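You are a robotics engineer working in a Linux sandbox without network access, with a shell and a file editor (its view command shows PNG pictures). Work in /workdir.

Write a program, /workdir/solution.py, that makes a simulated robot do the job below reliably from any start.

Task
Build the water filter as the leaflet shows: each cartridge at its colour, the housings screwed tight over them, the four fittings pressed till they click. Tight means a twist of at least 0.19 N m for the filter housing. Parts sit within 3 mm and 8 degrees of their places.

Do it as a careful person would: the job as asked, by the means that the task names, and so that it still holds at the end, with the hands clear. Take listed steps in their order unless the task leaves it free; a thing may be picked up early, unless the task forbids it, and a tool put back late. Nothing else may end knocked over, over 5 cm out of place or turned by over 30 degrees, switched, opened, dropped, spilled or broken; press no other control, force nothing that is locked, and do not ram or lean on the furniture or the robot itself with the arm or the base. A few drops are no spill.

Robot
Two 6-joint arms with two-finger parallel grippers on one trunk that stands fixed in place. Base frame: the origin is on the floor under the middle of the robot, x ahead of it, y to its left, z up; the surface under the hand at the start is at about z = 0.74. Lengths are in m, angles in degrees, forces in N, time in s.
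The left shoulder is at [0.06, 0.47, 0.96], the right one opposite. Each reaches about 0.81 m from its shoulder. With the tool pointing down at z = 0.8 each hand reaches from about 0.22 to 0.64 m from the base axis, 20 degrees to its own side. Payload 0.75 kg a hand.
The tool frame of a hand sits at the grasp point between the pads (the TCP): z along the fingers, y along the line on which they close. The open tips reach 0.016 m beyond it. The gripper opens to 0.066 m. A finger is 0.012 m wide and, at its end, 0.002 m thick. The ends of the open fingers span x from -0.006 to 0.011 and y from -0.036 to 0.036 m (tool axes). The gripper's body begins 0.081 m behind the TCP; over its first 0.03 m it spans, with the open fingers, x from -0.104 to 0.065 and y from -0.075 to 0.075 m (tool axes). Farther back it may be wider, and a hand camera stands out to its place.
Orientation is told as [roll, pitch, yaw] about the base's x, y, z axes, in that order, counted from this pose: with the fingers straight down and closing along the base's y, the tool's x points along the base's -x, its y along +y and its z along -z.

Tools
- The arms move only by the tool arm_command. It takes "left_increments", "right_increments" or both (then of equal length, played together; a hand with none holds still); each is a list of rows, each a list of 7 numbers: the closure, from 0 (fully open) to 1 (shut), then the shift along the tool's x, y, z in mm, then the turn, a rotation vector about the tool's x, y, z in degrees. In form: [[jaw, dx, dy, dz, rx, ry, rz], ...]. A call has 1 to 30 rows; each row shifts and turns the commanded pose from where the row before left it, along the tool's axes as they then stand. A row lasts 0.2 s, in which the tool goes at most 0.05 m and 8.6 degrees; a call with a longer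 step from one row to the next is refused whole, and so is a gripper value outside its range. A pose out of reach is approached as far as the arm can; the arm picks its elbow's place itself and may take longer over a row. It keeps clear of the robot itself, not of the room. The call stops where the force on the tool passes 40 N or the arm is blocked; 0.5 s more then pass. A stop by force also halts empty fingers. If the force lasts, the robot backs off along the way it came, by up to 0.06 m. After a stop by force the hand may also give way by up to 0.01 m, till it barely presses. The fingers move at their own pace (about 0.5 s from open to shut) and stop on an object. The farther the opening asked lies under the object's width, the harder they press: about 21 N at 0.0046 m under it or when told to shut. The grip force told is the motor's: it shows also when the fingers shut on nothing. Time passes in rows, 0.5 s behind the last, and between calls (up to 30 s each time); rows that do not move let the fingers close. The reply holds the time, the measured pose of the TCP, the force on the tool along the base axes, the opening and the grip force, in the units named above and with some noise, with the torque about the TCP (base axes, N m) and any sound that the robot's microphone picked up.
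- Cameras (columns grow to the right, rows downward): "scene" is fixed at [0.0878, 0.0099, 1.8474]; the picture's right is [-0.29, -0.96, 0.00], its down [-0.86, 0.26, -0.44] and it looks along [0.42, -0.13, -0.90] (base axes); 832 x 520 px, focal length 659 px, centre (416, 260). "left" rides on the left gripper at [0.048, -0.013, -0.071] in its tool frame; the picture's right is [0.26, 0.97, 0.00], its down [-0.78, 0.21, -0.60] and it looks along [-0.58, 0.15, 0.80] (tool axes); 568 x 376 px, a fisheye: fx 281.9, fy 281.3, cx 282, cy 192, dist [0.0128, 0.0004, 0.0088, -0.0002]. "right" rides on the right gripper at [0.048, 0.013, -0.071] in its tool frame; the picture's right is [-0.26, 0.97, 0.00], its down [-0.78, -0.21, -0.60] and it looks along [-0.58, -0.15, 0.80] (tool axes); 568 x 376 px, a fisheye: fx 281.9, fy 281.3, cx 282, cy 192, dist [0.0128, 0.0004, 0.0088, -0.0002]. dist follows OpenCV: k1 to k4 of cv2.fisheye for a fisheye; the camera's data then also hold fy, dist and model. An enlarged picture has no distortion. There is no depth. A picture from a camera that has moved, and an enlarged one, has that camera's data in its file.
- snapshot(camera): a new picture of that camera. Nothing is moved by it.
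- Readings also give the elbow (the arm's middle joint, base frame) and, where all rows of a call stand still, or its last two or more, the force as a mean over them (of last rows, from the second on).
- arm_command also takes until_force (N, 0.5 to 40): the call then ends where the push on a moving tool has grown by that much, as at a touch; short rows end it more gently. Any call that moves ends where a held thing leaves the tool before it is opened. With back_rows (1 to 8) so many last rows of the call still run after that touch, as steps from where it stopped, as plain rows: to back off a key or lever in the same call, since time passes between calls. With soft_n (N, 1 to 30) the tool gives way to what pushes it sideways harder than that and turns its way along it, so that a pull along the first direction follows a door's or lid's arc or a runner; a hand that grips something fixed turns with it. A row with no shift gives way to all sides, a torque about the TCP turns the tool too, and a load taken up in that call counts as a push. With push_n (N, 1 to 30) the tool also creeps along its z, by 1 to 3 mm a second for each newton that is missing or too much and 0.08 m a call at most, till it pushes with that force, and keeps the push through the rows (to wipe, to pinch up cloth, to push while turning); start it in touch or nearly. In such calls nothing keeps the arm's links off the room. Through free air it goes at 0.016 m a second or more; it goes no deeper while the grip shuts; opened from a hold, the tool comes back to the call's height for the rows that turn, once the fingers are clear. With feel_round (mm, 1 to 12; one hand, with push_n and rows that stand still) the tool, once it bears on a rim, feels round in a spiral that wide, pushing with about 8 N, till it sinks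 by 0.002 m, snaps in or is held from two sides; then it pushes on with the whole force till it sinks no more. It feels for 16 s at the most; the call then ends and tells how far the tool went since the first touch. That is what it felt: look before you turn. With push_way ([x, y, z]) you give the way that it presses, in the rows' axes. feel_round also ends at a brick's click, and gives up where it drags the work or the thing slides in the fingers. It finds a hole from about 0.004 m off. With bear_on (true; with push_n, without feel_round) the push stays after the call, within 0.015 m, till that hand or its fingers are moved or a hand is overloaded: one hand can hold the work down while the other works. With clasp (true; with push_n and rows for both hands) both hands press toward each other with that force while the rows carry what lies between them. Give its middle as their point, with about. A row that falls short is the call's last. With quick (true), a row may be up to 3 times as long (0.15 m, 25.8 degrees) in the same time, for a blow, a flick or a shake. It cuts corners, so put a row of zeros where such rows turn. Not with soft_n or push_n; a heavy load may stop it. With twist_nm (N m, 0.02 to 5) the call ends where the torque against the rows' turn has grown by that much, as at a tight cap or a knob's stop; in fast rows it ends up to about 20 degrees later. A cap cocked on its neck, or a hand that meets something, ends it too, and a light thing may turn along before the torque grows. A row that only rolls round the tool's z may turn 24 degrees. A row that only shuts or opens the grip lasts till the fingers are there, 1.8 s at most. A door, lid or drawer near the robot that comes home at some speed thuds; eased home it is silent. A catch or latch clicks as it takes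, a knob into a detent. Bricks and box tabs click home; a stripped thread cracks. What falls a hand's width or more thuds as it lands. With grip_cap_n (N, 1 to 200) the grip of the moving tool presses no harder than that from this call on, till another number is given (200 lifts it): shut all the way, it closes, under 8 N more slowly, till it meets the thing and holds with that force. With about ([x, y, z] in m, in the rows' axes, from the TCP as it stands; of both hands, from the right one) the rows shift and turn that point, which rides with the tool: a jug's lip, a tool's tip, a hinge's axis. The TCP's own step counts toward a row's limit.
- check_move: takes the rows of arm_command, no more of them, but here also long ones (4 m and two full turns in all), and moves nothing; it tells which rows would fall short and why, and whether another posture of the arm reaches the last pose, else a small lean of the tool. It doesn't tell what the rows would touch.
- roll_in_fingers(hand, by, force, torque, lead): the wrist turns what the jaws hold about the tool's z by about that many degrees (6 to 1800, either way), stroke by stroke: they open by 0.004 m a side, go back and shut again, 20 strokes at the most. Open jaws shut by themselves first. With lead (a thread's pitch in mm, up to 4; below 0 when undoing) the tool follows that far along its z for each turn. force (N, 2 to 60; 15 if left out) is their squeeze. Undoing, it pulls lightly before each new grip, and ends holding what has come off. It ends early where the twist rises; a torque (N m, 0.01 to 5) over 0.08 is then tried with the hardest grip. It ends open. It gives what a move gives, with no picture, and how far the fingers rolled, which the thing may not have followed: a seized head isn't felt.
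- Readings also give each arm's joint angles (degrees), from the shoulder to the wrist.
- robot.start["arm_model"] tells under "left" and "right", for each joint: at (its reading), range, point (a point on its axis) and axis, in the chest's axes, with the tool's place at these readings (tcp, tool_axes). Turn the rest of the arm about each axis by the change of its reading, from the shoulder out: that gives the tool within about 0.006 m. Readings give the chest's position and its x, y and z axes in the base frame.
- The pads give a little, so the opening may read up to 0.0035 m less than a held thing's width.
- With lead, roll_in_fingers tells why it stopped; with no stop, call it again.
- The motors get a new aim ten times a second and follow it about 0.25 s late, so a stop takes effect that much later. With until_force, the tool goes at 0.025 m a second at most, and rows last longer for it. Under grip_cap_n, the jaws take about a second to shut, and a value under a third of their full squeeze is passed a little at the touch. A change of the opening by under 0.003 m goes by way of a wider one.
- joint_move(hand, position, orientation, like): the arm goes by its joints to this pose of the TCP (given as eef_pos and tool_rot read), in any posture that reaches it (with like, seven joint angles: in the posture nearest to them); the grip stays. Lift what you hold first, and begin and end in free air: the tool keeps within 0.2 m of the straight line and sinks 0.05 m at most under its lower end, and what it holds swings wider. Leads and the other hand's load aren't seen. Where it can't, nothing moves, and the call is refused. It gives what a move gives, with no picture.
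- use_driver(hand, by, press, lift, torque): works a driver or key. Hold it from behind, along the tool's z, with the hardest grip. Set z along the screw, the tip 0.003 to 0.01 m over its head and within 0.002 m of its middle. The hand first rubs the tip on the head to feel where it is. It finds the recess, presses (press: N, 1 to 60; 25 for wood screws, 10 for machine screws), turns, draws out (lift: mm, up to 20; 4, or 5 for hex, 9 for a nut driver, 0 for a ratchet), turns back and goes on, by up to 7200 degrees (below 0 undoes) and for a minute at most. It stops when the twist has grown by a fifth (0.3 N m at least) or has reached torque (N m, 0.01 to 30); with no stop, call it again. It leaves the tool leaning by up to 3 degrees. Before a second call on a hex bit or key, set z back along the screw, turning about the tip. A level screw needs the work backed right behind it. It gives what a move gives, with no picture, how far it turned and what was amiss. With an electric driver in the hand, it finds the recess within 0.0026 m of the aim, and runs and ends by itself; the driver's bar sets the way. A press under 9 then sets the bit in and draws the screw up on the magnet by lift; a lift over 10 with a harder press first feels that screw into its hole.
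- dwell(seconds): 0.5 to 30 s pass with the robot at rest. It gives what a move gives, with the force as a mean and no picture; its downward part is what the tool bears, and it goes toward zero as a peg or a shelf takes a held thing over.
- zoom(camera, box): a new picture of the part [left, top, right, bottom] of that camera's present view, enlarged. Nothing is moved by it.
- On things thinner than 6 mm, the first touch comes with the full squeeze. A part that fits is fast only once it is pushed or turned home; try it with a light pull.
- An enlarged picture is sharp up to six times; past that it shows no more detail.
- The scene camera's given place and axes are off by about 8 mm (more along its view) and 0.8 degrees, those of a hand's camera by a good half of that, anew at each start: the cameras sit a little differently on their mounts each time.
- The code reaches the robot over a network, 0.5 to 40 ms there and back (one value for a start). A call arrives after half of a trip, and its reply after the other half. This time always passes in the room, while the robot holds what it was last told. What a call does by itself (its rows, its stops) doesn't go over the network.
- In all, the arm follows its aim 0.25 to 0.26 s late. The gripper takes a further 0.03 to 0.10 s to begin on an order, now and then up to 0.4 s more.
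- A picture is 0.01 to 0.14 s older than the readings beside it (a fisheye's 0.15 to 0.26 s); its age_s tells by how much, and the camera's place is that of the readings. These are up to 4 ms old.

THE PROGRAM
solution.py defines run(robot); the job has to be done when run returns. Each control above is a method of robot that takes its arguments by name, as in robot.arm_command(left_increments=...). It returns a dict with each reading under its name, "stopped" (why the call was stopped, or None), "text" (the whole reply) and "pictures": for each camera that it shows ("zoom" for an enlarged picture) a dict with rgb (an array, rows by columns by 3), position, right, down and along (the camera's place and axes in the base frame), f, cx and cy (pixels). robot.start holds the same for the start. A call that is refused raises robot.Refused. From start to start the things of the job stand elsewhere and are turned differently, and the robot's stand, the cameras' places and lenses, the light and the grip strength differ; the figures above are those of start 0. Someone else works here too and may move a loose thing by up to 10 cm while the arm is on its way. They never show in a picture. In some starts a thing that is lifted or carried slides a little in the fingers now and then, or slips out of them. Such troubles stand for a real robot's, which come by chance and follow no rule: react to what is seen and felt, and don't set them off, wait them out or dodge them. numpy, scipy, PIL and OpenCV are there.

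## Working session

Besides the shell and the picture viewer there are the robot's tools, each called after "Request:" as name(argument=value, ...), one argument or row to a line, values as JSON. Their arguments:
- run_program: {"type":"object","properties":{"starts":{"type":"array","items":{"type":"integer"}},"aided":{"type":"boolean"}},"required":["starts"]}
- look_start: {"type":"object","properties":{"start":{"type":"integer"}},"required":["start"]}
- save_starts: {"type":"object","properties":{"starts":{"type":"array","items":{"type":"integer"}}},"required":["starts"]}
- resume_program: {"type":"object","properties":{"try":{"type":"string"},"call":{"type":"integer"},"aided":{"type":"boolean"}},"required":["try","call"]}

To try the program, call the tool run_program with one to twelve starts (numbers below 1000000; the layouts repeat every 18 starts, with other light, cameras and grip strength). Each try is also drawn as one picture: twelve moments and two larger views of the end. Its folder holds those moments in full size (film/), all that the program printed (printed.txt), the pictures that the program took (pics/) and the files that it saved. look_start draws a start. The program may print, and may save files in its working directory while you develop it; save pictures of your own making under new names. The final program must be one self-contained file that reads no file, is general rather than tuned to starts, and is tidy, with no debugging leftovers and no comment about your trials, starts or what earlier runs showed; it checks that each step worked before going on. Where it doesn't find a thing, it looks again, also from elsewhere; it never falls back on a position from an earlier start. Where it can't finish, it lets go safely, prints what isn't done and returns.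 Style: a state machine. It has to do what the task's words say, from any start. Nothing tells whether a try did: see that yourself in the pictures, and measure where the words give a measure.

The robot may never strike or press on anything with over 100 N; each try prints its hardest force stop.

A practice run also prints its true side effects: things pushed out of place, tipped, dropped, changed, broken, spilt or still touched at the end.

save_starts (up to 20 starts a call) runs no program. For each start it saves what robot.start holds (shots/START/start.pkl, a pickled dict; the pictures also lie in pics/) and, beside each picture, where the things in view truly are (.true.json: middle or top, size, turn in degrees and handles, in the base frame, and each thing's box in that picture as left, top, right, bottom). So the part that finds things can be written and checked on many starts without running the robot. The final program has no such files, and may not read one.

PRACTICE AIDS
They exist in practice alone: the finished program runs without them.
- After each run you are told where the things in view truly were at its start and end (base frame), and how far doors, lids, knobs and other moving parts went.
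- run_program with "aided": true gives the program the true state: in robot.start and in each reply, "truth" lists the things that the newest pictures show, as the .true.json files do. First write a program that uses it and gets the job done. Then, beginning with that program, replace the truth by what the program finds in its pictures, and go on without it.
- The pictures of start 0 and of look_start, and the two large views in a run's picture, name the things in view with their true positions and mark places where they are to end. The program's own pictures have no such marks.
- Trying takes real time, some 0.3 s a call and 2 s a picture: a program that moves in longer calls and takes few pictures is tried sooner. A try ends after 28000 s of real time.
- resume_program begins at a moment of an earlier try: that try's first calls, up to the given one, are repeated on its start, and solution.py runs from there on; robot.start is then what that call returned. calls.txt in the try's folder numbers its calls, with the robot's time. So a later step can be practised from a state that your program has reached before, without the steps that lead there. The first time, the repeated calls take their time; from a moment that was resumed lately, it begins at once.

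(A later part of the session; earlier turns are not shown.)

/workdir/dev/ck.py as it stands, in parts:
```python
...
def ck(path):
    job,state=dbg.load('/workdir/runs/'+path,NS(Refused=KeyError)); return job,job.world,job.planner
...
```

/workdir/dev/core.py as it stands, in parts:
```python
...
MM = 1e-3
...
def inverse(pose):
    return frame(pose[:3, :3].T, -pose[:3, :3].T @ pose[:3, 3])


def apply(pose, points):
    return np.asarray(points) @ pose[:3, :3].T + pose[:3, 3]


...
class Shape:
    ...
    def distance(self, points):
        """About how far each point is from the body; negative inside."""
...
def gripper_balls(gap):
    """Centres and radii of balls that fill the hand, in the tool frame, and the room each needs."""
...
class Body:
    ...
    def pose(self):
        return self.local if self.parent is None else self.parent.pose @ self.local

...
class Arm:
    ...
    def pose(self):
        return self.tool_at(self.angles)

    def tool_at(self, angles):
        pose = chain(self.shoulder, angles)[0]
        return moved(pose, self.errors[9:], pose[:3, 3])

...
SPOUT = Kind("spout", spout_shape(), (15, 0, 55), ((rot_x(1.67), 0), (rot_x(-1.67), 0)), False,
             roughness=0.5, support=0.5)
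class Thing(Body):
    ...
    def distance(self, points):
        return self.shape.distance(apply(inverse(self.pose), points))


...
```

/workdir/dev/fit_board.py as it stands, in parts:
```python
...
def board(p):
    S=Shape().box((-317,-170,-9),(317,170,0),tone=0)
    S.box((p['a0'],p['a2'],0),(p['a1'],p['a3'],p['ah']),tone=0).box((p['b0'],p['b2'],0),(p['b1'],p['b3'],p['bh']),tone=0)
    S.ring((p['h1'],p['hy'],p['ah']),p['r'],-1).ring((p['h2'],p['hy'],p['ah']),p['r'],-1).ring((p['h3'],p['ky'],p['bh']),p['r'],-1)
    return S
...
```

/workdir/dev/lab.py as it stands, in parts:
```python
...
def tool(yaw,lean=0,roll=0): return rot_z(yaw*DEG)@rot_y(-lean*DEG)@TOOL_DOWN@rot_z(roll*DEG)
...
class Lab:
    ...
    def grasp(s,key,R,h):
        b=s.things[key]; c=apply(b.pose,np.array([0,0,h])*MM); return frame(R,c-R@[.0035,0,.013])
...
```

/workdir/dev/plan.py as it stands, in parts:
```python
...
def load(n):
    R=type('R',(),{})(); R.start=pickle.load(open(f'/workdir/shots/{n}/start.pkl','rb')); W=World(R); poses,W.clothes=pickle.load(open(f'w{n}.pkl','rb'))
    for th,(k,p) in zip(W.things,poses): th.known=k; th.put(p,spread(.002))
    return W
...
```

```bash
cd /workdir; cat src/d_parts.py; cat dev/dbg.py; cat dev/show.sh
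```

```text
# ------------------------------------------------------------------------------------- parts

TABLE = 0.74
BOARD_THICKNESS = 9 * MM
BOSSES = [(-86, 24), (0, 24), (86, 24)]
INLET, VENT, TAP, OUTLET = (-104, -38), (-43, -38), (43, -38), (104, -38)
BASE_HEIGHT = 33.4 * MM
HOLDERS = [(-265.4, -105.6, 16.5), (-205.4, -105.6, 16.5), (205.1, -105.7, 17)]
STEM = [(0, 3.7), (1.5, 4.9), (12.4, 4.9)]


def base_shape():
    """The origin is the middle of the top; x runs from IN to OUT and y toward the housings."""
    shape = Shape().box((-130, -62, -26.5), (130, 62, 0), tone=1)
    shape.line([(130, -62, -26.5), (-130, -62, -26.5), (-130, 62, -26.5), (130, 62, -26.5), (130, -62, -26.5)])
    for place in BOSSES:
        shape.lathe([(0, 26.7), (1.7, 26.7)], (*place, 0), tone=-1)
        shape.lathe([(0, 23.5), (9.7, 23.5)], (*place, 0))
        shape.lathe([(9.7, 6.3), (21.3, 6.3), (25.7, 3.7)], (*place, 0), tone=-1)
    for place in (INLET, VENT, OUTLET):
        shape.ring((*place, 0), 5.4, tone=-1)
    return shape.lathe([(0, 3.9), (12, 3.9), (14, 2.5)], (*TAP, 0), tone=-1)


def board_shape():
    """The origin is the middle of the top; the blocks with the holes are on its -y side."""
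    shape = Shape().box((-317, -170, -9), (317, 170, 0), tone=0)
    shape.line([(317, -170, -9), (-317, -170, -9), (-317, 170, -9), (317, 170, -9), (317, -170, -9)])
    shape.box((-284.4, -124, 0), (-186.4, -86.5, 16.5), tone=0).box((179.7, -131, 0), (230.7, -80, 17), tone=0)
    for place in HOLDERS:
        shape.ring(place, 5.6, tone=-1)
    return shape


def leaflet_shape():
    """The origin is the middle of the front edge on the table; the sheet leans back toward y."""
    face = [(-210, 0, 1), (210, 0, 1), (210, 141, 264), (-210, 141, 264)]
    return Shape().hull(face + [(-210, 190, 0), (210, 190, 0)]).line(face + face[:1])


def cartridge_shape():
    return Shape().lathe([(0, 19.4), (91.2, 19.4)], creases=(0, 1)).ring((0, 0, 91.2), 8.75).ring((0, 0, 0), 8.75)


def housing_shape():
    shape = Shape().lathe([(0, 27.6), (16, 27.6)], creases=(0, 1))
    shape.lathe([(8, 27), (101, 27), (106.8, 24.4), (110.6, 17.5)], clear=True)
    return shape.lathe([(8, 23.9), (100.8, 23.9), (105.7, 20.6)])


def stopper_shape():
    return Shape().lathe(STEM + [(15.8, 8.2), (26.4, 8.2), (28.8, 7.2)], creases=(5,))


def knob_shape():
    return Shape().lathe([(0, 12), (1, 13.15), (16.8, 13.15), (19, 11.5)])


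def elbow_shape():
    shape = Shape().lathe([(0, 3.8), (1.5, 5), (13.2, 5), (13.2, 9), (37, 9), (38.9, 7.4)])
    return shape.lathe([(0, 7.5), (21.8, 7.5), (21.8, 5.8), (25, 5.8)], (0, 0, 30.1), (1, 0, 0), creases=(2,))


def spout_shape():
    shape = Shape().lathe(STEM + [(12.4, 12.45), (29.7, 12.45), (35, 5.3), (35, 4.5), (79.8, 4.5)])
    arc = [(26 - 26 * np.cos(a), 0, 79.8 + 26 * np.sin(a)) for a in np.arange(9) * np.pi / 8]
    joints = np.array(arc + [(52, 0, 71)])
    for a, b in zip(joints, joints[1:]):
        shape.lathe([(0, 4.5), (norm(b - a), 4.5)], a, b - a)
    del shape.rings[-19:-1]
    return shape


def finger_section(z):
    """Least and greatest x, inner and outer y of a shut finger at this z, in millimetres."""
    back = 16 - z
    return -1 - 0.36 * back, 9 + 0.196 * back, 0.1 * back, 1.7 + 0.441 * back


def finger_edges(gap):
    """The edges of the fingers that a hand camera sees clearly, in the tool frame."""
    (x0, x1, y0, y1), (u0, u1, v0, v1) = finger_section(16), finger_section(-34)
    chains = [[(u0, v0, -34), (x0, y0, 16), (x1, y0, 16)], [(x1, y1, 16), (u1, v1, -34)],
              [(-8.9, v0, -34), (2.7, 1.75, -1.8), (9, v0, -34)]]
    shape = Shape()
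    for side in (1, -1):
        for chain in chains:
            shape.line((np.array(chain) + (0, gap / MM / 2, 0)) * (1, side, 1))
    return shape


def finger_bodies(gap):
    shape = Shape()
    corners = [(x, y, z) for z in (16, -55) for x in finger_section(z)[:2] for y in finger_section(z)[2:]]
    for side in (1, -1):
        shape.hull((np.array(corners) + (0, gap / MM / 2, 0)) * (1, side, 1))
    return shape


def pad_points(gap):
    """Points on the inner faces of the fingers, in the tool frame."""
    sections = [(z, *finger_section(z)) for z in range(16, -21, -4)]
    return np.array([(x, side * (gap / MM / 2 + y), z) for z, x0, x1, y, _ in sections for x in np.linspace(x0, x1, 4) for side in (1, -1)]) * MM


def gripper_balls(gap):
    """Centres and radii of balls that fill the hand, in the tool frame, and the room each needs."""
    balls = []
    for z in (15, 9, 1, -9, -21, -35, -50, -68):
        x0, x1, y0, y1 = finger_section(max(z, -55))
        radius = (y1 - y0) / 2
        balls += [(x, side * (gap / MM / 2 + y0 + radius), z, radius, min(1 + (15 - z) / 12, 4))
                  for x in np.linspace(x0 + 0.7 * radius, x1 - 0.7 * radius, 3) for side in (1, -1)]
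    balls += [(x, y, -93, 15, 5) for x in (8, -24) for y in (-62, -31, 0, 31, 62)]
    balls += [(x, side * y, z, r, 5) for x, y, z, r in ((52, 12, -79, 17), (-98, 8, -106, 21), (-78, 8, -116, 21)) for side in (1, -1)]
    balls += [(32, 0, -92, 16, 5), (-52, 0, -115, 20, 5), (-10, 0, -127, 42, 5), (0, 0, -165, 38, 8), (0, 0, -205, 42, 8)]
    balls = np.array(balls) * MM
    return balls[:, :3], balls[:, 3], balls[:, 4]
"""dev hooks: logging, overlays, checkpoints. Nothing here goes into the final file."""
import sys,core,pickle,time,os,traceback,builtins
from core import *
import shapefit
np.set_printoptions(precision=1,suppress=True,linewidth=220)
S=dict(n=0,calls=0,job=None,t=0,f=None,last=None,verbose=False)
def log(*a,show=False):
    if S['f'] is None: S['f']=open('log.txt','a')
    print(f"[{S['calls']} t{S['t']:.0f}]",*a,file=S['f'],flush=True)
    if show or S['verbose']: builtins.print(f"[{S['calls']}]",*a)
core.print=lambda *a: log(*a,show=not str(a[0]).startswith('Setback'))
class Rob:
    def __init__(s,r): s._r=r; s.start=r.start; s.Refused=r.Refused
    def __getattr__(s,k):
        f=getattr(s._r,k)
        def g(**kw):
            r=f(**kw); S['calls']+=1; S['t']=r.get('time_s') or S['t']
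            if r.get('truth'): S['truth']=r['truth']; pickle.dump((S['calls'],r['truth']),open('truth.pkl','ab'))
            h=[l[:170] for l in r['text'].split('\n') if not l.startswith(('time_s','left_','right_','chest','stops so','stopped')) and 'joints allow' not in l] if k not in('zoom','snapshot') else []
            if h or r.get('stopped'): log('  !!',*h,(r.get('stopped') or '')[:110])
            return r
        return g
def wrap_(cls,name,before=None,after=None):
    f=getattr(cls,name)
    def g(self,*a,**k):
        if before: before(self,*a,**k)
        r=f(self,*a,**k)
        if after: after(r,self,*a,**k)
        return r
    g.__name__=name; setattr(cls,name,g)
def keep(r,self,*a,**k): S['last']=(self,r)
wrap_(Fitter,'refine',after=keep)
def m0(self,view,thing,*a,**k): S['last']=None; S['p0']=inverse(view.camera.pose)@thing.pose; S['c0']=view.camera.pose
def m1(r,self,view,thing,*a,**k):
    if S['last'] is None: log('    see',thing.kind.name,r); return
    F,m=S['last']; tw=twist_between(S['c0']@S['p0'],m.pose,apply(m.pose,thing.pivot)); S['n']+=1
    log(f"    see#{S['n']}",thing.kind.name,bool(r),f'sup {m.support:.2f} n {m.count} st {m.strain:.1f}',tw[:3]/MM,tw[3:]/DEG)
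    if view.camera is not self.camera or not r:
        try: cv2.imwrite(f"v{S['n']:03d}.jpg",shapefit.draw(F,m.pose,crop=False,size=568)[...,::-1],[1,80])
        except Exception as e: log('draw',e)
wrap_(World,'match',m0,m1)
def tr0(s,view,thing,*a,**k): S['n0']=S['n']; S['q0']=thing.pose
def tr1(r,s,view,thing,*a,**k):
    if r is None: log('    see',thing.kind.name,'None')
    elif S['n']-S['n0']>1 and r: log('    took',thing.kind.name,twist_between(S['q0'],thing.pose,thing.middle)/(MM,MM,MM,DEG,DEG,DEG))
wrap_(World,'track',tr0,tr1)
def line1(r,self,goal,*a,**k):
    t=twist_between(goal,self.pose,goal[:3,3]); log('   line z',round(goal[2,3],4),'err',t[:3]/MM,t[3:]/DEG,'F',self.reply[self.side+'_contact_force'])
wrap_(Arm,'line',after=line1)
def cmd1(r,s,aims,rest=0,**k):
    pickle.dump((S['calls'],s.side,s.aim,s.readings,S.get('prev'),rest,s.aim_known,s.reply[s.side+'_contact_force'],s.reply[s.side+'_wrist_torque'],s.held is not None,sys._getframe(2).f_code.co_name),open('cmd.pkl','ab'))
wrap_(Arm,'command',lambda s,*a,**k:S.update(prev=(s.aim,s.readings)),cmd1)
def go1(r,self,arm,q):
    goal=arm.tool_at(q); t=twist_between(goal,arm.pose,goal[:3,3]); log('   go',arm.side,(q/DEG).round().astype(int),'err',t[:3]/MM,t[3:]/DEG)
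wrap_(Skills,'go',after=go1)
wrap_(Arm,'grip',after=lambda r,s,o,**k: log('   grip',round(o,4),'gap',s.gap,s.reply[s.side+'_finger_force'],'F',s.reply[s.side+'_contact_force']))
def push1(r,s,force,*a,**k):
    th=s.held; log('   push',force,'F',s.reply[s.side+'_contact_force'],'' if th is None else (inverse(S['job'].world.base.pose)@th.pose)[:3,3]/MM)
wrap_(Arm,'push',after=push1)
wrap_(Skills,'lower',after=lambda r,s,leg,aside: log('  lower',leg.thing.kind.name,'->',round(r/MM,1),'aside',aside[:2]/MM,'off',(leg.thing.pose-leg.stop.pose)[:3,3]/MM,'sight',unit((leg.thing.pose-leg.arm.camera.pose)[:3,3])))
wrap_(Skills,'ease_in',before=lambda s,leg: S.update(h=s.height_over(leg)),after=lambda r,s,leg: log('   ease',r,round(S['h']/MM,1),round(s.height_over(leg)/MM,1)))
def seated(r,s,arm,th): log('  seated',th.kind.name,r,th.local[:3,3]/MM,'tilt %.1f yaw %.1f'%(np.degrees(np.arccos(min(th.local[2,2],1))),heading(th.local[:3,0])/DEG))
wrap_(Skills,'see_seated',after=seated)
wrap_(World,'is_there',after=lambda r,s,v,th: r is False and log('    not there',th.kind.name,round(S['last'][1].support,2),S['last'][1].count))
wrap_(Skills,'span',before=lambda s,r: log('  stroke',r.arm.side,round(r.lean/DEG),round((r.first-r.last)/DEG)))
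wrap_(Skills,'swing',after=lambda r,s,st,az,**k: log('   swing at %.0f twist %.2f'%(st.at/DEG,st.arm.twist/np.cos(st.lean)),'F',st.arm.force,'err',(apply(st.arm.pose,PINCH)-apply(s.screw_tool(st,st.at),PINCH))/MM))
wrap_(Skills,'turn',after=lambda r,s,st,*a: log('  turn %.0f+%.0f'%(S['job'].step.turned/DEG,r[0]/DEG),r[1],'yaw %.1f'%(heading(s.world.base.pose[:,0])/DEG)))
def drv(aims,*a,f=core.drive,**k):
    r=f(aims,*a,**k)
    if len(aims)>1: log('   both',r,*[(s.pose[:3,3]/MM,s.force,s.gap) for s in aims])
    return r
core.drive=drv
def sld(r): return r and (r.thing.kind.name,round(float(r.move[0]),3),round(heading(r.motion[:,0])/DEG),[p.kind.name for p in r.blockers],round(float(r.cost),1))
wrap_(Mover,'most_useful',after=lambda r,s,*a: log('  useful',round(s.hardship(np.eye(4)),1),sld(r),r and round(s.hardship(r.motion),1)))
def places(r,w): log('  survey',*[f"{t.kind.name.split()[-1][:3]}{'' if t.known else '?'}({t.middle[0]*1e3:.0f},{t.middle[1]*1e3:.0f},{t.middle[2]*1e3:.0f};{np.degrees(np.arccos(np.clip(t.pose[2,2],-1,1))):.0f})" for t in w.things],'yaw %.0f'%(heading(w.base.pose[:,0])/DEG))
wrap_(World,'survey',after=places)
def desc(leg):
    a=leg.thing.pose@leg.grasp; T=leg.stop.pose@leg.grasp; s=leg.stop.support
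    return f"{leg.thing.kind.name} {leg.arm.side} w{leg.width/MM:.0f} {np.degrees(np.arccos(-a[2,2])):.0f}>{np.degrees(np.arccos(-T[2,2])):.0f} {'table' if s is None else s.kind.name} c{leg.cost:.1f}"
def save(job,state):
    W=job.world; rb=W.robot; W.robot=None; P=job.planner.grasps; job.planner.grasps=None
    for a in W.arms: a.robot=None
    class Pk(pickle.Pickler):
        def persistent_id(s,o):
            if isinstance(o,Kind): return ('k',o.name)
            if isinstance(o,np.ndarray) and o.ndim==3 and o.dtype==np.uint8: return ('z',o.shape)
    Pk(open(f"ck{S['calls']}.pkl",'wb')).dump((job,state,S['n']))
    W.robot=rb; job.planner.grasps=P
    for a in W.arms: a.robot=rb
def load(path,robot):
    kinds={k.name:k for k in vars(core).values() if isinstance(k,Kind)}
    class U(pickle.Unpickler):
        def persistent_load(s,p): return kinds[p[1]] if p[0]=='k' else np.zeros(p[1],np.uint8)
    job,state,S['n']=U(open(path,'rb')).load(); W=job.world; W.robot=robot; job.planner.grasps={k:Grasps(k) for k in GRIPS}
    for a in W.arms: a.robot=robot
    for t in W.things: t.shape=t.kind.shape
    S['calls']=int(path.split('ck')[-1][:-4]); return job,state
class Halt(BaseException): pass
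def hook_states(until):
    for name in [n for n,f in vars(Job).items() if callable(f) and n in STATES]:
        def b(self,name=name):
            if until and not S.get('free') and until(self,name): raise Halt
            log(name.upper(),desc(self.leg) if name=='pick' else sld(self.slide) if name=='move_work' else ''); save(self,name)
        wrap_(Job,name,b)
STATES='look_round choose pick put screw tidy inspect move_work search set_down seat release'.split()
def main(robot,ck=None,until=None,verbose=False,then=None):
    S['verbose']=verbose; R=Rob(robot); t=time.time(); c=time.process_time(); hook_states(until)
    try:
        if ck: job,state=load(ck,R); S['job']=job; job.run(getattr(job,state))
        else: job=S['job']=Job(R); job.run(job.look_round)
    except Halt:
        S['free']=True
        try:
            if then: S['job'].run(getattr(S['job'],then))
        except Exception: log(traceback.format_exc()[-700:],show=True)
    except Exception: log(traceback.format_exc()[-700:],show=True)
    log(f"END t{S['t']:.0f} real {time.time()-t:.0f} cpu {time.process_time()-c:.0f}",''.join('x' if s.done else '.' for s in S['job'].steps),'setbacks',open('log.txt').read().count('Setback:'),show=True)
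# usage: show.sh RUN START [from call] [to call] [pattern]
awk -v a=${3:-0} -v b=${4:-99999} '{n=substr($1,2)+0; if(n>=a&&n<=b)print}' /workdir/runs/$1_start$2/log.txt | grep -E "${5:-PICK|Setback|MOVE_|TIDY|INSPECT|SET_DOWN|SEARCH|seated|stroke|END|heard: (pop|thud|crack)|Traceback}" | sed 's/  */ /g' | cut -c1-${W:-130}
```

```bash
cd /workdir; W=170 sh dev/show.sh 023 47 555 582 . | head -70
```

```text
[555 t760] line z 0.8031 err [ 0.1 -0.1 -0.2] [-0.4 -0.2 -0.2] F [3.2, 6.9, -5.6]
[556 t761] line z 0.7925 err [0.9 0.2 5.6] [ 0.4 -0.4 0.2] F [-2.3, -2.8, 6.9]
[557 t762] push [-0. -0. -5.] F [-2.2, -1.6, 11.1] [-80.8 256.7 -16.8]
[558 t763] push [-0. -0. -9.] F [-0.6, 1.0, 14.6] [-80.9 256.5 -17.1]
[558 t763] ease False 13.1 12.7
[558 t763] lower spout -> 12.7 aside [-0.6 -0.6] off [ 0.4 -0.2 12.7] sight [ 0.8 0.5 -0.4]
[559 t765] line z 0.8036 err [-0.2 -0.5 -1.9] [-0.1 0.4 0.2] F [2.5, 5.9, -5.8]
[560 t766] line z 0.8018 err [0.7 0.6 1.6] [ 0.1 -0.1 -0.1] F [0.8, -0.5, -4.4]
[561 t767] line z 0.8018 err [-0.5 0.8 -1.3] [0. 0. 0.2] F [2.0, 1.5, 0.8]
[562 t769] line z 0.7925 err [0.3 1. 4.8] [ 0.3 -0.2 -0.2] F [-4.6, -10.7, 7.8]
[563 t770] push [-0. -0. -5.] F [2.2, 6.4, 4.6] [-83.3 254.5 -26.1]
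[564 t770] push [-0. -0. -9.] F [4.5, 5.4, 8.4] [-84.2 253.9 -29.6]
[564 t770] ease True 12.2 0.2
[565 t772] line z 0.7811 err [0.9 1. 4.5] [ 0.6 -0.2 0.3] F [-0.1, -0.4, 5.8]
[565 t772] lower spout -> 0.5 aside [-1.4 -1.1] off [-2. -1.3 0.5] sight [ 0.8 0.5 -0.4]
[565 t772] RELEASE 
[566 t772] push [-0. -0. -1.5] F [1.8, -0.2, 9.4] [-83.2 255.3 -29.2]
[567 t773] grip 0.0389 gap 0.0384 0.0 F [0.4, 1.2, 6.3]
[568 t775] line z 0.8282 err [ 0.4 -0.9 1. ] [-0.1 -0.1 -0. ] F [1.8, 6.1, -4.1]
[569 t775] see#207 spout True sup 0.83 n 145 st 4.3 [ 2.7 -3.8 -0.4] [5.6 2.2 0.3]
[569 t775] CHOOSE 
[570 t775] PICK spout right w25 40>34 filter base c0.4
[571 t783] go right [ 51 50 64 44 49 -80] err [ 0.3 -0.9 -1.3] [-0.1 0.4 0.2]
[572 t783] see#208 spout True sup 0.88 n 268 st 1.0 [-0.3 0.4 -1.8] [ 0.3 1.1 -0. ]
[573 t785] line z 0.8066 err [ 0.2 0. -1.8] [ 0.1 0.2 -0.1] F [-6.6, -7.2, 2.7]
[574 t785] see#209 spout True sup 0.89 n 270 st 0.8 [0.2 0.3 1. ] [-0.3 0.3 0.1]
[575 t787] line z 0.7893 err [2.7 2.3 6.3] [ 0.5 -0.4 0.1] F [-5.1, -6.7, 5.8]
[576 t787] grip 0.0389 gap 0.0384 0.0 F [-4.3, -6.6, 5.6]
[577 t789] line z 0.8406 err [ 0.5 0.3 -2.1] [-0. 0.1 -0.1] F [-0.9, -0.1, -3.7]
[577 t789] Setback: the fingers missed the spout.
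[577 t789] CHOOSE 
[578 t789] PICK spout right w25 57>51 filter base c1.5
[579 t791] go right [ 45 59 56 64 65 -106] err [ 0.9 0.3 -2.2] [-0.3 0. 0. ]
[580 t791] see#210 spout True sup 0.86 n 208 st 1.6 [ 0.4 0.9 -0.2] [-0.8 0.9 0.3]
[581 t793] line z 0.8048 err [ 0.3 -0.1 -1.9] [ 0.1 0. -0. ] F [-6.7, -6.9, 2.1]
[582 t793] see#211 spout True sup 0.89 n 222 st 0.7 [ 0.1 -0.1 1.1] [-0.5 -0.4 0. ]
```

```bash
cd /workdir; cat dev/tr.py dev/ck.py mont.py
```

```text
import pickle
def truths(run):
    f=open(f'/workdir/runs/{run}/truth.pkl','rb'); out=[]
    while True:
        try: out.append(pickle.load(f))
        except EOFError: return out
def at(T,call,pat):
    t=[t for c,t in T if c<=call][-1]
    return [(x['name'][:14],x.get('centre') or x.get('top'),x.get('yaw'),x.get('tilt')) for x in t if any(p in x['name'] for p in pat.split('|'))]
import dbg,sys
from core import *
from types import SimpleNamespace as NS
np.set_printoptions(precision=3,suppress=True,linewidth=200)
def ck(path):
    job,state=dbg.load('/workdir/runs/'+path,NS(Refused=KeyError)); return job,job.world,job.planner
def why(W,P,th,top=5):
    G=P.grasps[th.kind]; print(th.kind.name,th.middle,'z',th.pose[:3,2])
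    for arm in W.arms:
        w=G.way_in(th.pose[2,:3]); tools=th.pose@G.poses; reach=w&np.isfinite(P.strain(arm,tools,(0,.025))); res=[]
        for j in np.nonzero(reach)[0]:
            c,r,room=gripper_balls(opening_for(G.widths[j])); pts=place_points(tools[j:j+1],c)
            g=[(P.clearance(pts,r+room,[])[0],'table')]+[(P.clearance(pts,r+room,[(t.shape,t.pose)])[0],t.kind.name) for t in W.known(th)]+[(P.clearance(pts,r+room,[(W.clothes,np.eye(4))])[0],'cloth'),(P.clearance(pts,r+room,[(TRUNK,np.eye(4))])[0],'trunk')]
            m=min(g,key=lambda e:e[0]); res.append((float(round(m[0]/MM,1)),m[1],round(G.widths[j]/MM),round(np.degrees(np.arccos(-tools[j,2,2])))))
        print('  ',arm.side,'dist %.3f'%norm((th.middle-arm.shoulder)[:2]),'reach',reach.sum(),sorted(res)[::-1][:top])
import sys,cv2,numpy as np
# usage: mont.py RUN_startN n1 n2 ... (overlay numbers) -> pics/a.png
ims=[cv2.imread(f'/workdir/runs/{a.split(":")[0]}/v{int(a.split(":")[1]):03d}.jpg') for a in sys.argv[1:]]
ims=[cv2.resize(i,(500,int(500*i.shape[0]/i.shape[1]))) for i in ims]; c=min(3,len(ims))
W=np.zeros((500*((len(ims)+c-1)//c),500*c,3),np.uint8)
for k,i in enumerate(ims): W[k//c*500:k//c*500+i.shape[0],k%c*500:k%c*500+500]=i[:500]
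cv2.imwrite('/workdir/pics/a.png',W)
```

```bash
cd /workdir; for x in "51 652 668" "63 654 680" "71 692 708"; do set -- $x; echo == $1; W=150 sh dev/show.sh 023 $1 $2 $3 "PICK|line|grip|Setback|go "; done; W=150 sh dev/show.sh 023 47 578 590 "PICK|line|grip|Setback|go "
```

```text
== 51
[653 t962] line z 0.8044 err [-0.3 -0.7 -0.7] [-0.1 0.3 0.1] F [3.1, 0.6, 2.9]
[655 t964] line z 0.7864 err [ 3.7 -1.2 4.5] [-0. -1. -0.6] F [2.5, -2.8, 14.5]
[656 t965] line z 0.7864 err [ 5.3 -1.1 4.1] [ 0.3 -1.3 0.1] F [-2.4, -4.3, 16.4]
[657 t966] line z 0.7864 err [ 4.8 -1.2 3.8] [ 0.2 -1.2 0. ] F [6.2, -7.9, 22.7]
[658 t967] grip 0.0389 gap 0.0384 0.0 F [6.5, -7.8, 23.0]
[659 t968] line z 0.8349 err [-4.8 2.4 -4.6] [-0.5 0.7 1. ] F [0.2, 0.3, -4.9]
[659 t968] Setback: the fingers missed the spout.
[660 t968] PICK spout right w25 52>51 filter base c1.6
[661 t970] go right [ -9 24 123 42 73 -153] err [-1.8 1. -2. ] [0.2 0.8 0.4]
[663 t973] line z 0.8021 err [-1.6 1.2 -2. ] [-0.1 0.2 0.3] F [-4.9, 0.5, 4.0]
[665 t974] line z 0.783 err [ 0.4 -1. -0.1] [-0.1 -0.1 -0.2] F [-3.9, 1.2, 3.9]
[666 t975] grip 0 gap 0.0237 22.6 F [-5.2, 0.6, 3.4]
[667 t977] line z 0.8276 err [-0.5 -0.8 -0.6] [0.1 0.2 0.4] F [5.3, 0.0, -5.3]
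== 63
[654 t1010] PICK spout left w25 46>34 filter base c0.5
[655 t1016] go left [-34 25 116 -53 62 134] err [ 0.5 -0.8 -0.3] [ 0.1 0.1 -0.2]
[657 t1018] line z 0.8064 err [-0.3 0.1 -1.2] [ 0.1 -0. 0.1] F [-4.5, 2.6, 3.3]
[659 t1020] line z 0.7878 err [ 3.3 -1.9 4.6] [-0.7 -0.3 0.5] F [-1.7, 5.0, 9.6]
[660 t1021] grip 0.0389 gap 0.0383 0.2 F [-0.4, 3.5, 8.6]
[661 t1023] line z 0.8373 err [-2.2 0.2 -3.5] [ 0.2 0.2 -0.3] F [4.6, -2.6, -3.7]
[661 t1023] Setback: the fingers missed the spout.
[662 t1023] PICK spout left w25 48>34 filter base c0.7
[663 t1025] go left [-37 34 100 -40 80 147] err [-1.1 0.2 -2.1] [0.4 0.2 0.2]
[665 t1027] line z 0.806 err [ 0.8 0.5 -1.2] [0. 0. 0.] F [-4.3, 3.8, 2.2]
[667 t1028] line z 0.7879 err [ 2.9 -0.2 4.5] [-0.2 -0.4 0.6] F [-2.6, 4.9, 10.8]
[668 t1030] line z 0.7879 err [ 5.3 -0.8 3.3] [-0.4 -0.7 0.4] F [-0.7, 5.7, 11.2]
[669 t1031] line z 0.7879 err [ 4.3 -0.6 4.3] [-0.7 -0.4 0.1] F [8.5, 2.4, 14.8]
[670 t1031] grip 0.0389 gap 0.0383 0.0 F [8.0, 2.6, 15.8]
[671 t1033] line z 0.8371 err [-5.3 -1.4 -4.3] [ 0.7 0.5 -0.7] F [5.0, -3.9, -4.1]
[671 t1033] Setback: the fingers missed the spout.
[672 t1033] PICK spout left w25 48>34 filter base c2.1
[673 t1035] go left [-34 27 114 -53 66 133] err [-2.8 -0. -2.2] [ 0.3 0.2 -0.5]
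[675 t1038] line z 0.8066 err [-3.3 0.1 -2.8] [ 0.4 0.2 -0.2] F [-4.4, 2.4, 3.0]
[677 t1039] line z 0.8058 err [ 0.7 -0.3 -0.5] [ 0. 0.1 -0. ] F [-1.2, -0.8, -3.5]
[678 t1040] line z 0.7878 err [3.1 0.5 3.7] [-0.6 -0.1 0.1] F [-2.2, 5.0, 8.9]
[679 t1042] line z 0.7878 err [ 4.6 -0.4 3. ] [-0.5 -0.4 0.6] F [6.8, 2.2, 12.3]
[680 t1043] line z 0.7878 err [ 4.8 -0.6 2.7] [-0.5 -0.4 0.7] F [8.7, 4.9, 15.2]
== 71
[692 t1169] go right [ 53 14 132 -69 41 126] err [-0.5 -1.8 -0.3] [-0.2 0.1 0.3]
[694 t1171] line z 0.8054 err [-1.3 -0.5 -2.3] [-0.4 0.3 0.1] F [0.3, 1.6, 2.3]
[696 t1172] line z 0.8055 err [ 0.4 0.2 -0.1] [0.2 0. 0.1] F [1.4, 0.6, 1.6]
[697 t1174] line z 0.7875 err [1.1 3.3 5.2] [ 0.5 -0.6 0.4] F [-6.5, -4.6, 13.9]
[698 t1175] grip 0.0389 gap 0.0386 0.0 F [-5.4, -3.1, 12.6]
[699 t1176] line z 0.838 err [ 1.4 -0.6 -1.2] [-0.1 0.1 -0.2] F [0.1, -0.4, -4.0]
[699 t1176] Setback: the fingers missed the spout.
[700 t1176] PICK spout right w25 45>43 filter base c1.9
[702 t1185] go right [ 9 16 133 74 45 -148] err [ 0.8 0.5 -1.1] [-0.1 -0. -0.1]
[704 t1187] line z 0.8039 err [ 0.3 -0.2 -2.6] [-0.3 0.1 -0.1] F [-4.5, 0.4, 2.8]
[706 t1189] line z 0.8059 err [-0.4 1.2 0.2] [ 0.2 0. -0.1] F [4.6, 0.6, -2.9]
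[707 t1190] line z 0.7879 err [-1.1 1.5 1. ] [ 0.3 -0. -0.1] F [-3.8, -1.2, 2.7]
[708 t1191] line z 0.7879 err [ 0.8 -1.1 -0.5] [-0. 0.1 0. ] F [-4.5, 0.0, 2.8]
[578 t789] PICK spout right w25 57>51 filter base c1.5
[579 t791] go right [ 45 59 56 64 65 -106] err [ 0.9 0.3 -2.2] [-0.3 0. 0. ]
[581 t793] line z 0.8048 err [ 0.3 -0.1 -1.9] [ 0.1 0. -0. ] F [-6.7, -6.9, 2.1]
[583 t795] line z 0.8057 err [ 1. 0.4 -0.4] [-0.2 0.1 0. ] F [5.6, 5.7, -4.1]
[584 t796] line z 0.7877 err [-0. 0.6 -0.4] [-0.3 0. -0.3] F [-6.6, -6.6, 3.3]
[585 t797] grip 0 gap 0.0233 33.3 F [-8.8, -10.4, 3.6]
[586 t799] line z 0.8324 err [1. 0.5 1.3] [ 0.2 -0.1 -0.1] F [7.4, 7.9, -3.2]
[588 t804] go right [ 10 40 89 62 57 -115] err [-0.7 1.6 -1.8] [-0.2 0.2 0.3]
[590 t806] line z 0.8365 err [1. 1. 0.7] [0.1 0.2 0.1] F [5.5, 0.8, -3.0]
```

```bash
cd /workdir/dev; cat > t35.py <<'E'
from ck import *
import pickle,builtins,glob
from tr import *
def cmds(run):
    f=open(f'/workdir/runs/{run}/cmd.pkl','rb'); out={}
    while True:
        try: e=pickle.load(f); out[e[0]]=e
        except EOFError: return out
for run,c0,calls in (('023_start47',570,(573,575)),('023_start51',None,(653,655,656,657)),('023_start63',654,(657,659)),('023_start63',662,(665,667,668,669)),('023_start71',None,(696,697))):
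    C=cmds(run); cks=sorted(int(p.split('ck')[-1][:-4]) for p in glob.glob(f'/workdir/runs/{run}/ck*.pkl'))
    c=max(k for k in cks if k<calls[0]); c1=min(k for k in cks if k>calls[-1])
    job,W,P=ck(f'{run}/ck{c1}.pkl'); job0,W0,_=ck(f'{run}/ck{c}.pkl'); leg=job0.leg
    sp=[t for t in W.parts if t.kind is SPOUT][0]; arm=[a for a in W.arms if a.side==leg.arm.side][0]
    builtins.print(run,c,c1,'grasp z axis',leg.grasp[:3,2],'x',leg.grasp[:3,0],'spout tilt',np.degrees(np.arccos(sp.pose[2,2])).round(1),'foot on board',apply(inverse(W.board.pose),sp.pose[:3,3])/MM)
    for k in calls:
        e=C[k]; tool=arm.tool_at(e[3]+arm.errors[:6])
        cen,r,room=gripper_balls(arm.gap if 0 else 0.0385); pts=apply(tool,cen)
        d=sp.distance(pts)-r; db=W.board.distance(pts)-r
        builtins.print('  ',k,'F',e[7],'T',e[8],'spout gap %.1f'%(d.min()/MM),cen[d.argmin()]/MM,'board gap %.1f'%(db.min()/MM),cen[db.argmin()]/MM, 'tool x',tool[:3,0],'z',tool[:3,2])
E
python3 t35.py
```

```text
023_start47 570 577 grasp z axis [-0.54   0.145 -0.829] x [ 0.801 -0.215 -0.559] spout tilt 6.5 foot on board [-205.802 -106.35     5.206]
   573 F [-6.6, -7.2, 2.7] T [-0.09, 0.08, 0.1] spout gap 7.9 [  8.482 -20.37   15.   ] board gap 21.0 [  8.482 -20.37   15.   ] tool x [ 0.194 -0.731 -0.654] z [-0.183  0.628 -0.756]
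   575 F [-5.1, -6.7, 5.8] T [-0.05, 0.07, 0.07] spout gap 3.6 [ 8.482 20.37  15.   ] board gap 12.1 [  8.482 -20.37   15.   ] tool x [ 0.202 -0.73  -0.653] z [-0.182  0.628 -0.757]
023_start51 650 659 grasp z axis [-0.54   0.145 -0.829] x [ 0.801 -0.215 -0.559] spout tilt 0.7 foot on board [ 204.483 -105.684    3.488]
   653 F [3.1, 0.6, 2.9] T [0.06, 0.12, 0.07] spout gap 8.8 [ 13.464 -37.953 -50.   ] board gap 21.2 [  8.482 -20.37   15.   ] tool x [ 0.155 -0.814 -0.56 ] z [-0.113  0.549 -0.828]
   655 F [2.5, -2.8, 14.5] T [-0.03, 0.03, 0.05] spout gap 3.2 [ 3.918 20.37  15.   ] board gap 8.1 [ 8.482 20.37  15.   ] tool x [ 0.154 -0.809 -0.567] z [-0.087  0.56  -0.824]
   656 F [-2.4, -4.3, 16.4] T [-0.2, -0.21, -0.1] spout gap 1.6 [ 3.918 20.37  15.   ] board gap 7.6 [ 8.482 20.37  15.   ] tool x [ 0.168 -0.804 -0.57 ] z [-0.089  0.563 -0.821]
   657 F [6.2, -7.9, 22.7] T [-0.09, -0.04, 0.07] spout gap 2.1 [ 3.918 20.37  15.   ] board gap 7.3 [ 8.482 20.37  15.   ] tool x [ 0.165 -0.805 -0.57 ] z [-0.09   0.563 -0.822]
023_start63 654 661 grasp z axis [-0.54  -0.145 -0.829] x [ 0.801  0.215 -0.559] spout tilt 14.4 foot on board [-265.497 -107.132    5.631]
   657 F [-4.5, 2.6, 3.3] T [0.06, -0.19, 0.11] spout gap 8.0 [ 8.482 20.37  15.   ] board gap 21.9 [ 8.482 20.37  15.   ] tool x [ 0.421  0.499 -0.757] z [-0.548 -0.526 -0.651]
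   659 F [-1.7, 5.0, 9.6] T [0.06, 0.02, -0.05] spout gap 3.1 [  3.918 -20.37   15.   ] board gap 9.2 [ 8.482 20.37  15.   ] tool x [ 0.433  0.506 -0.746] z [-0.533 -0.524 -0.664]
023_start63 662 671 grasp z axis [-0.54   0.145 -0.829] x [ 0.801 -0.215 -0.559] spout tilt 14.3 foot on board [-265.513 -106.7      5.551]
   665 F [-4.3, 3.8, 2.2] T [0.04, 0.15, -0.13] spout gap 7.7 [  8.482 -20.37   15.   ] board gap 20.7 [  8.482 -20.37   15.   ] tool x [ 0.662  0.156 -0.733] z [-0.689 -0.259 -0.677]
   667 F [-2.6, 4.9, 10.8] T [0.17, -0.15, -0.03] spout gap 5.3 [  3.918 -20.37   15.   ] board gap 8.3 [  8.482 -20.37   15.   ] tool x [ 0.658  0.16  -0.736] z [-0.688 -0.271 -0.674]
   668 F [-0.7, 5.7, 11.2] T [0.1, -0.19, 0.06] spout gap 4.1 [ -0.646 -20.37   15.   ] board gap 7.1 [  8.482 -20.37   15.   ] tool x [ 0.663  0.155 -0.733] z [-0.684 -0.271 -0.677]
   669 F [8.5, 2.4, 14.8] T [0.17, -0.41, 0.03] spout gap 4.6 [ -0.646 -20.37   15.   ] board gap 8.0 [  8.482 -20.37   15.   ] tool x [ 0.659  0.148 -0.737] z [-0.69  -0.271 -0.671]
023_start71 691 699 grasp z axis [-0.54   0.145 -0.829] x [ 0.801 -0.215 -0.559] spout tilt 8.6 foot on board [ 204.862 -104.086    5.146]
   696 F [1.4, 0.6, 1.6] T [0.12, 0.08, 0.06] spout gap 8.1 [  8.482 -20.37   15.   ] board gap 21.7 [  8.482 -20.37   15.   ] tool x [-0.717  0.202 -0.667] z [ 0.662 -0.1   -0.743]
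   697 F [-6.5, -4.6, 13.9] T [0.05, 0.4, 0.08] spout gap 3.1 [  8.482 -20.37   15.   ] board gap 8.9 [  8.482 -20.37   15.   ] tool x [-0.712  0.2   -0.673] z [ 0.67  -0.093 -0.736]
```

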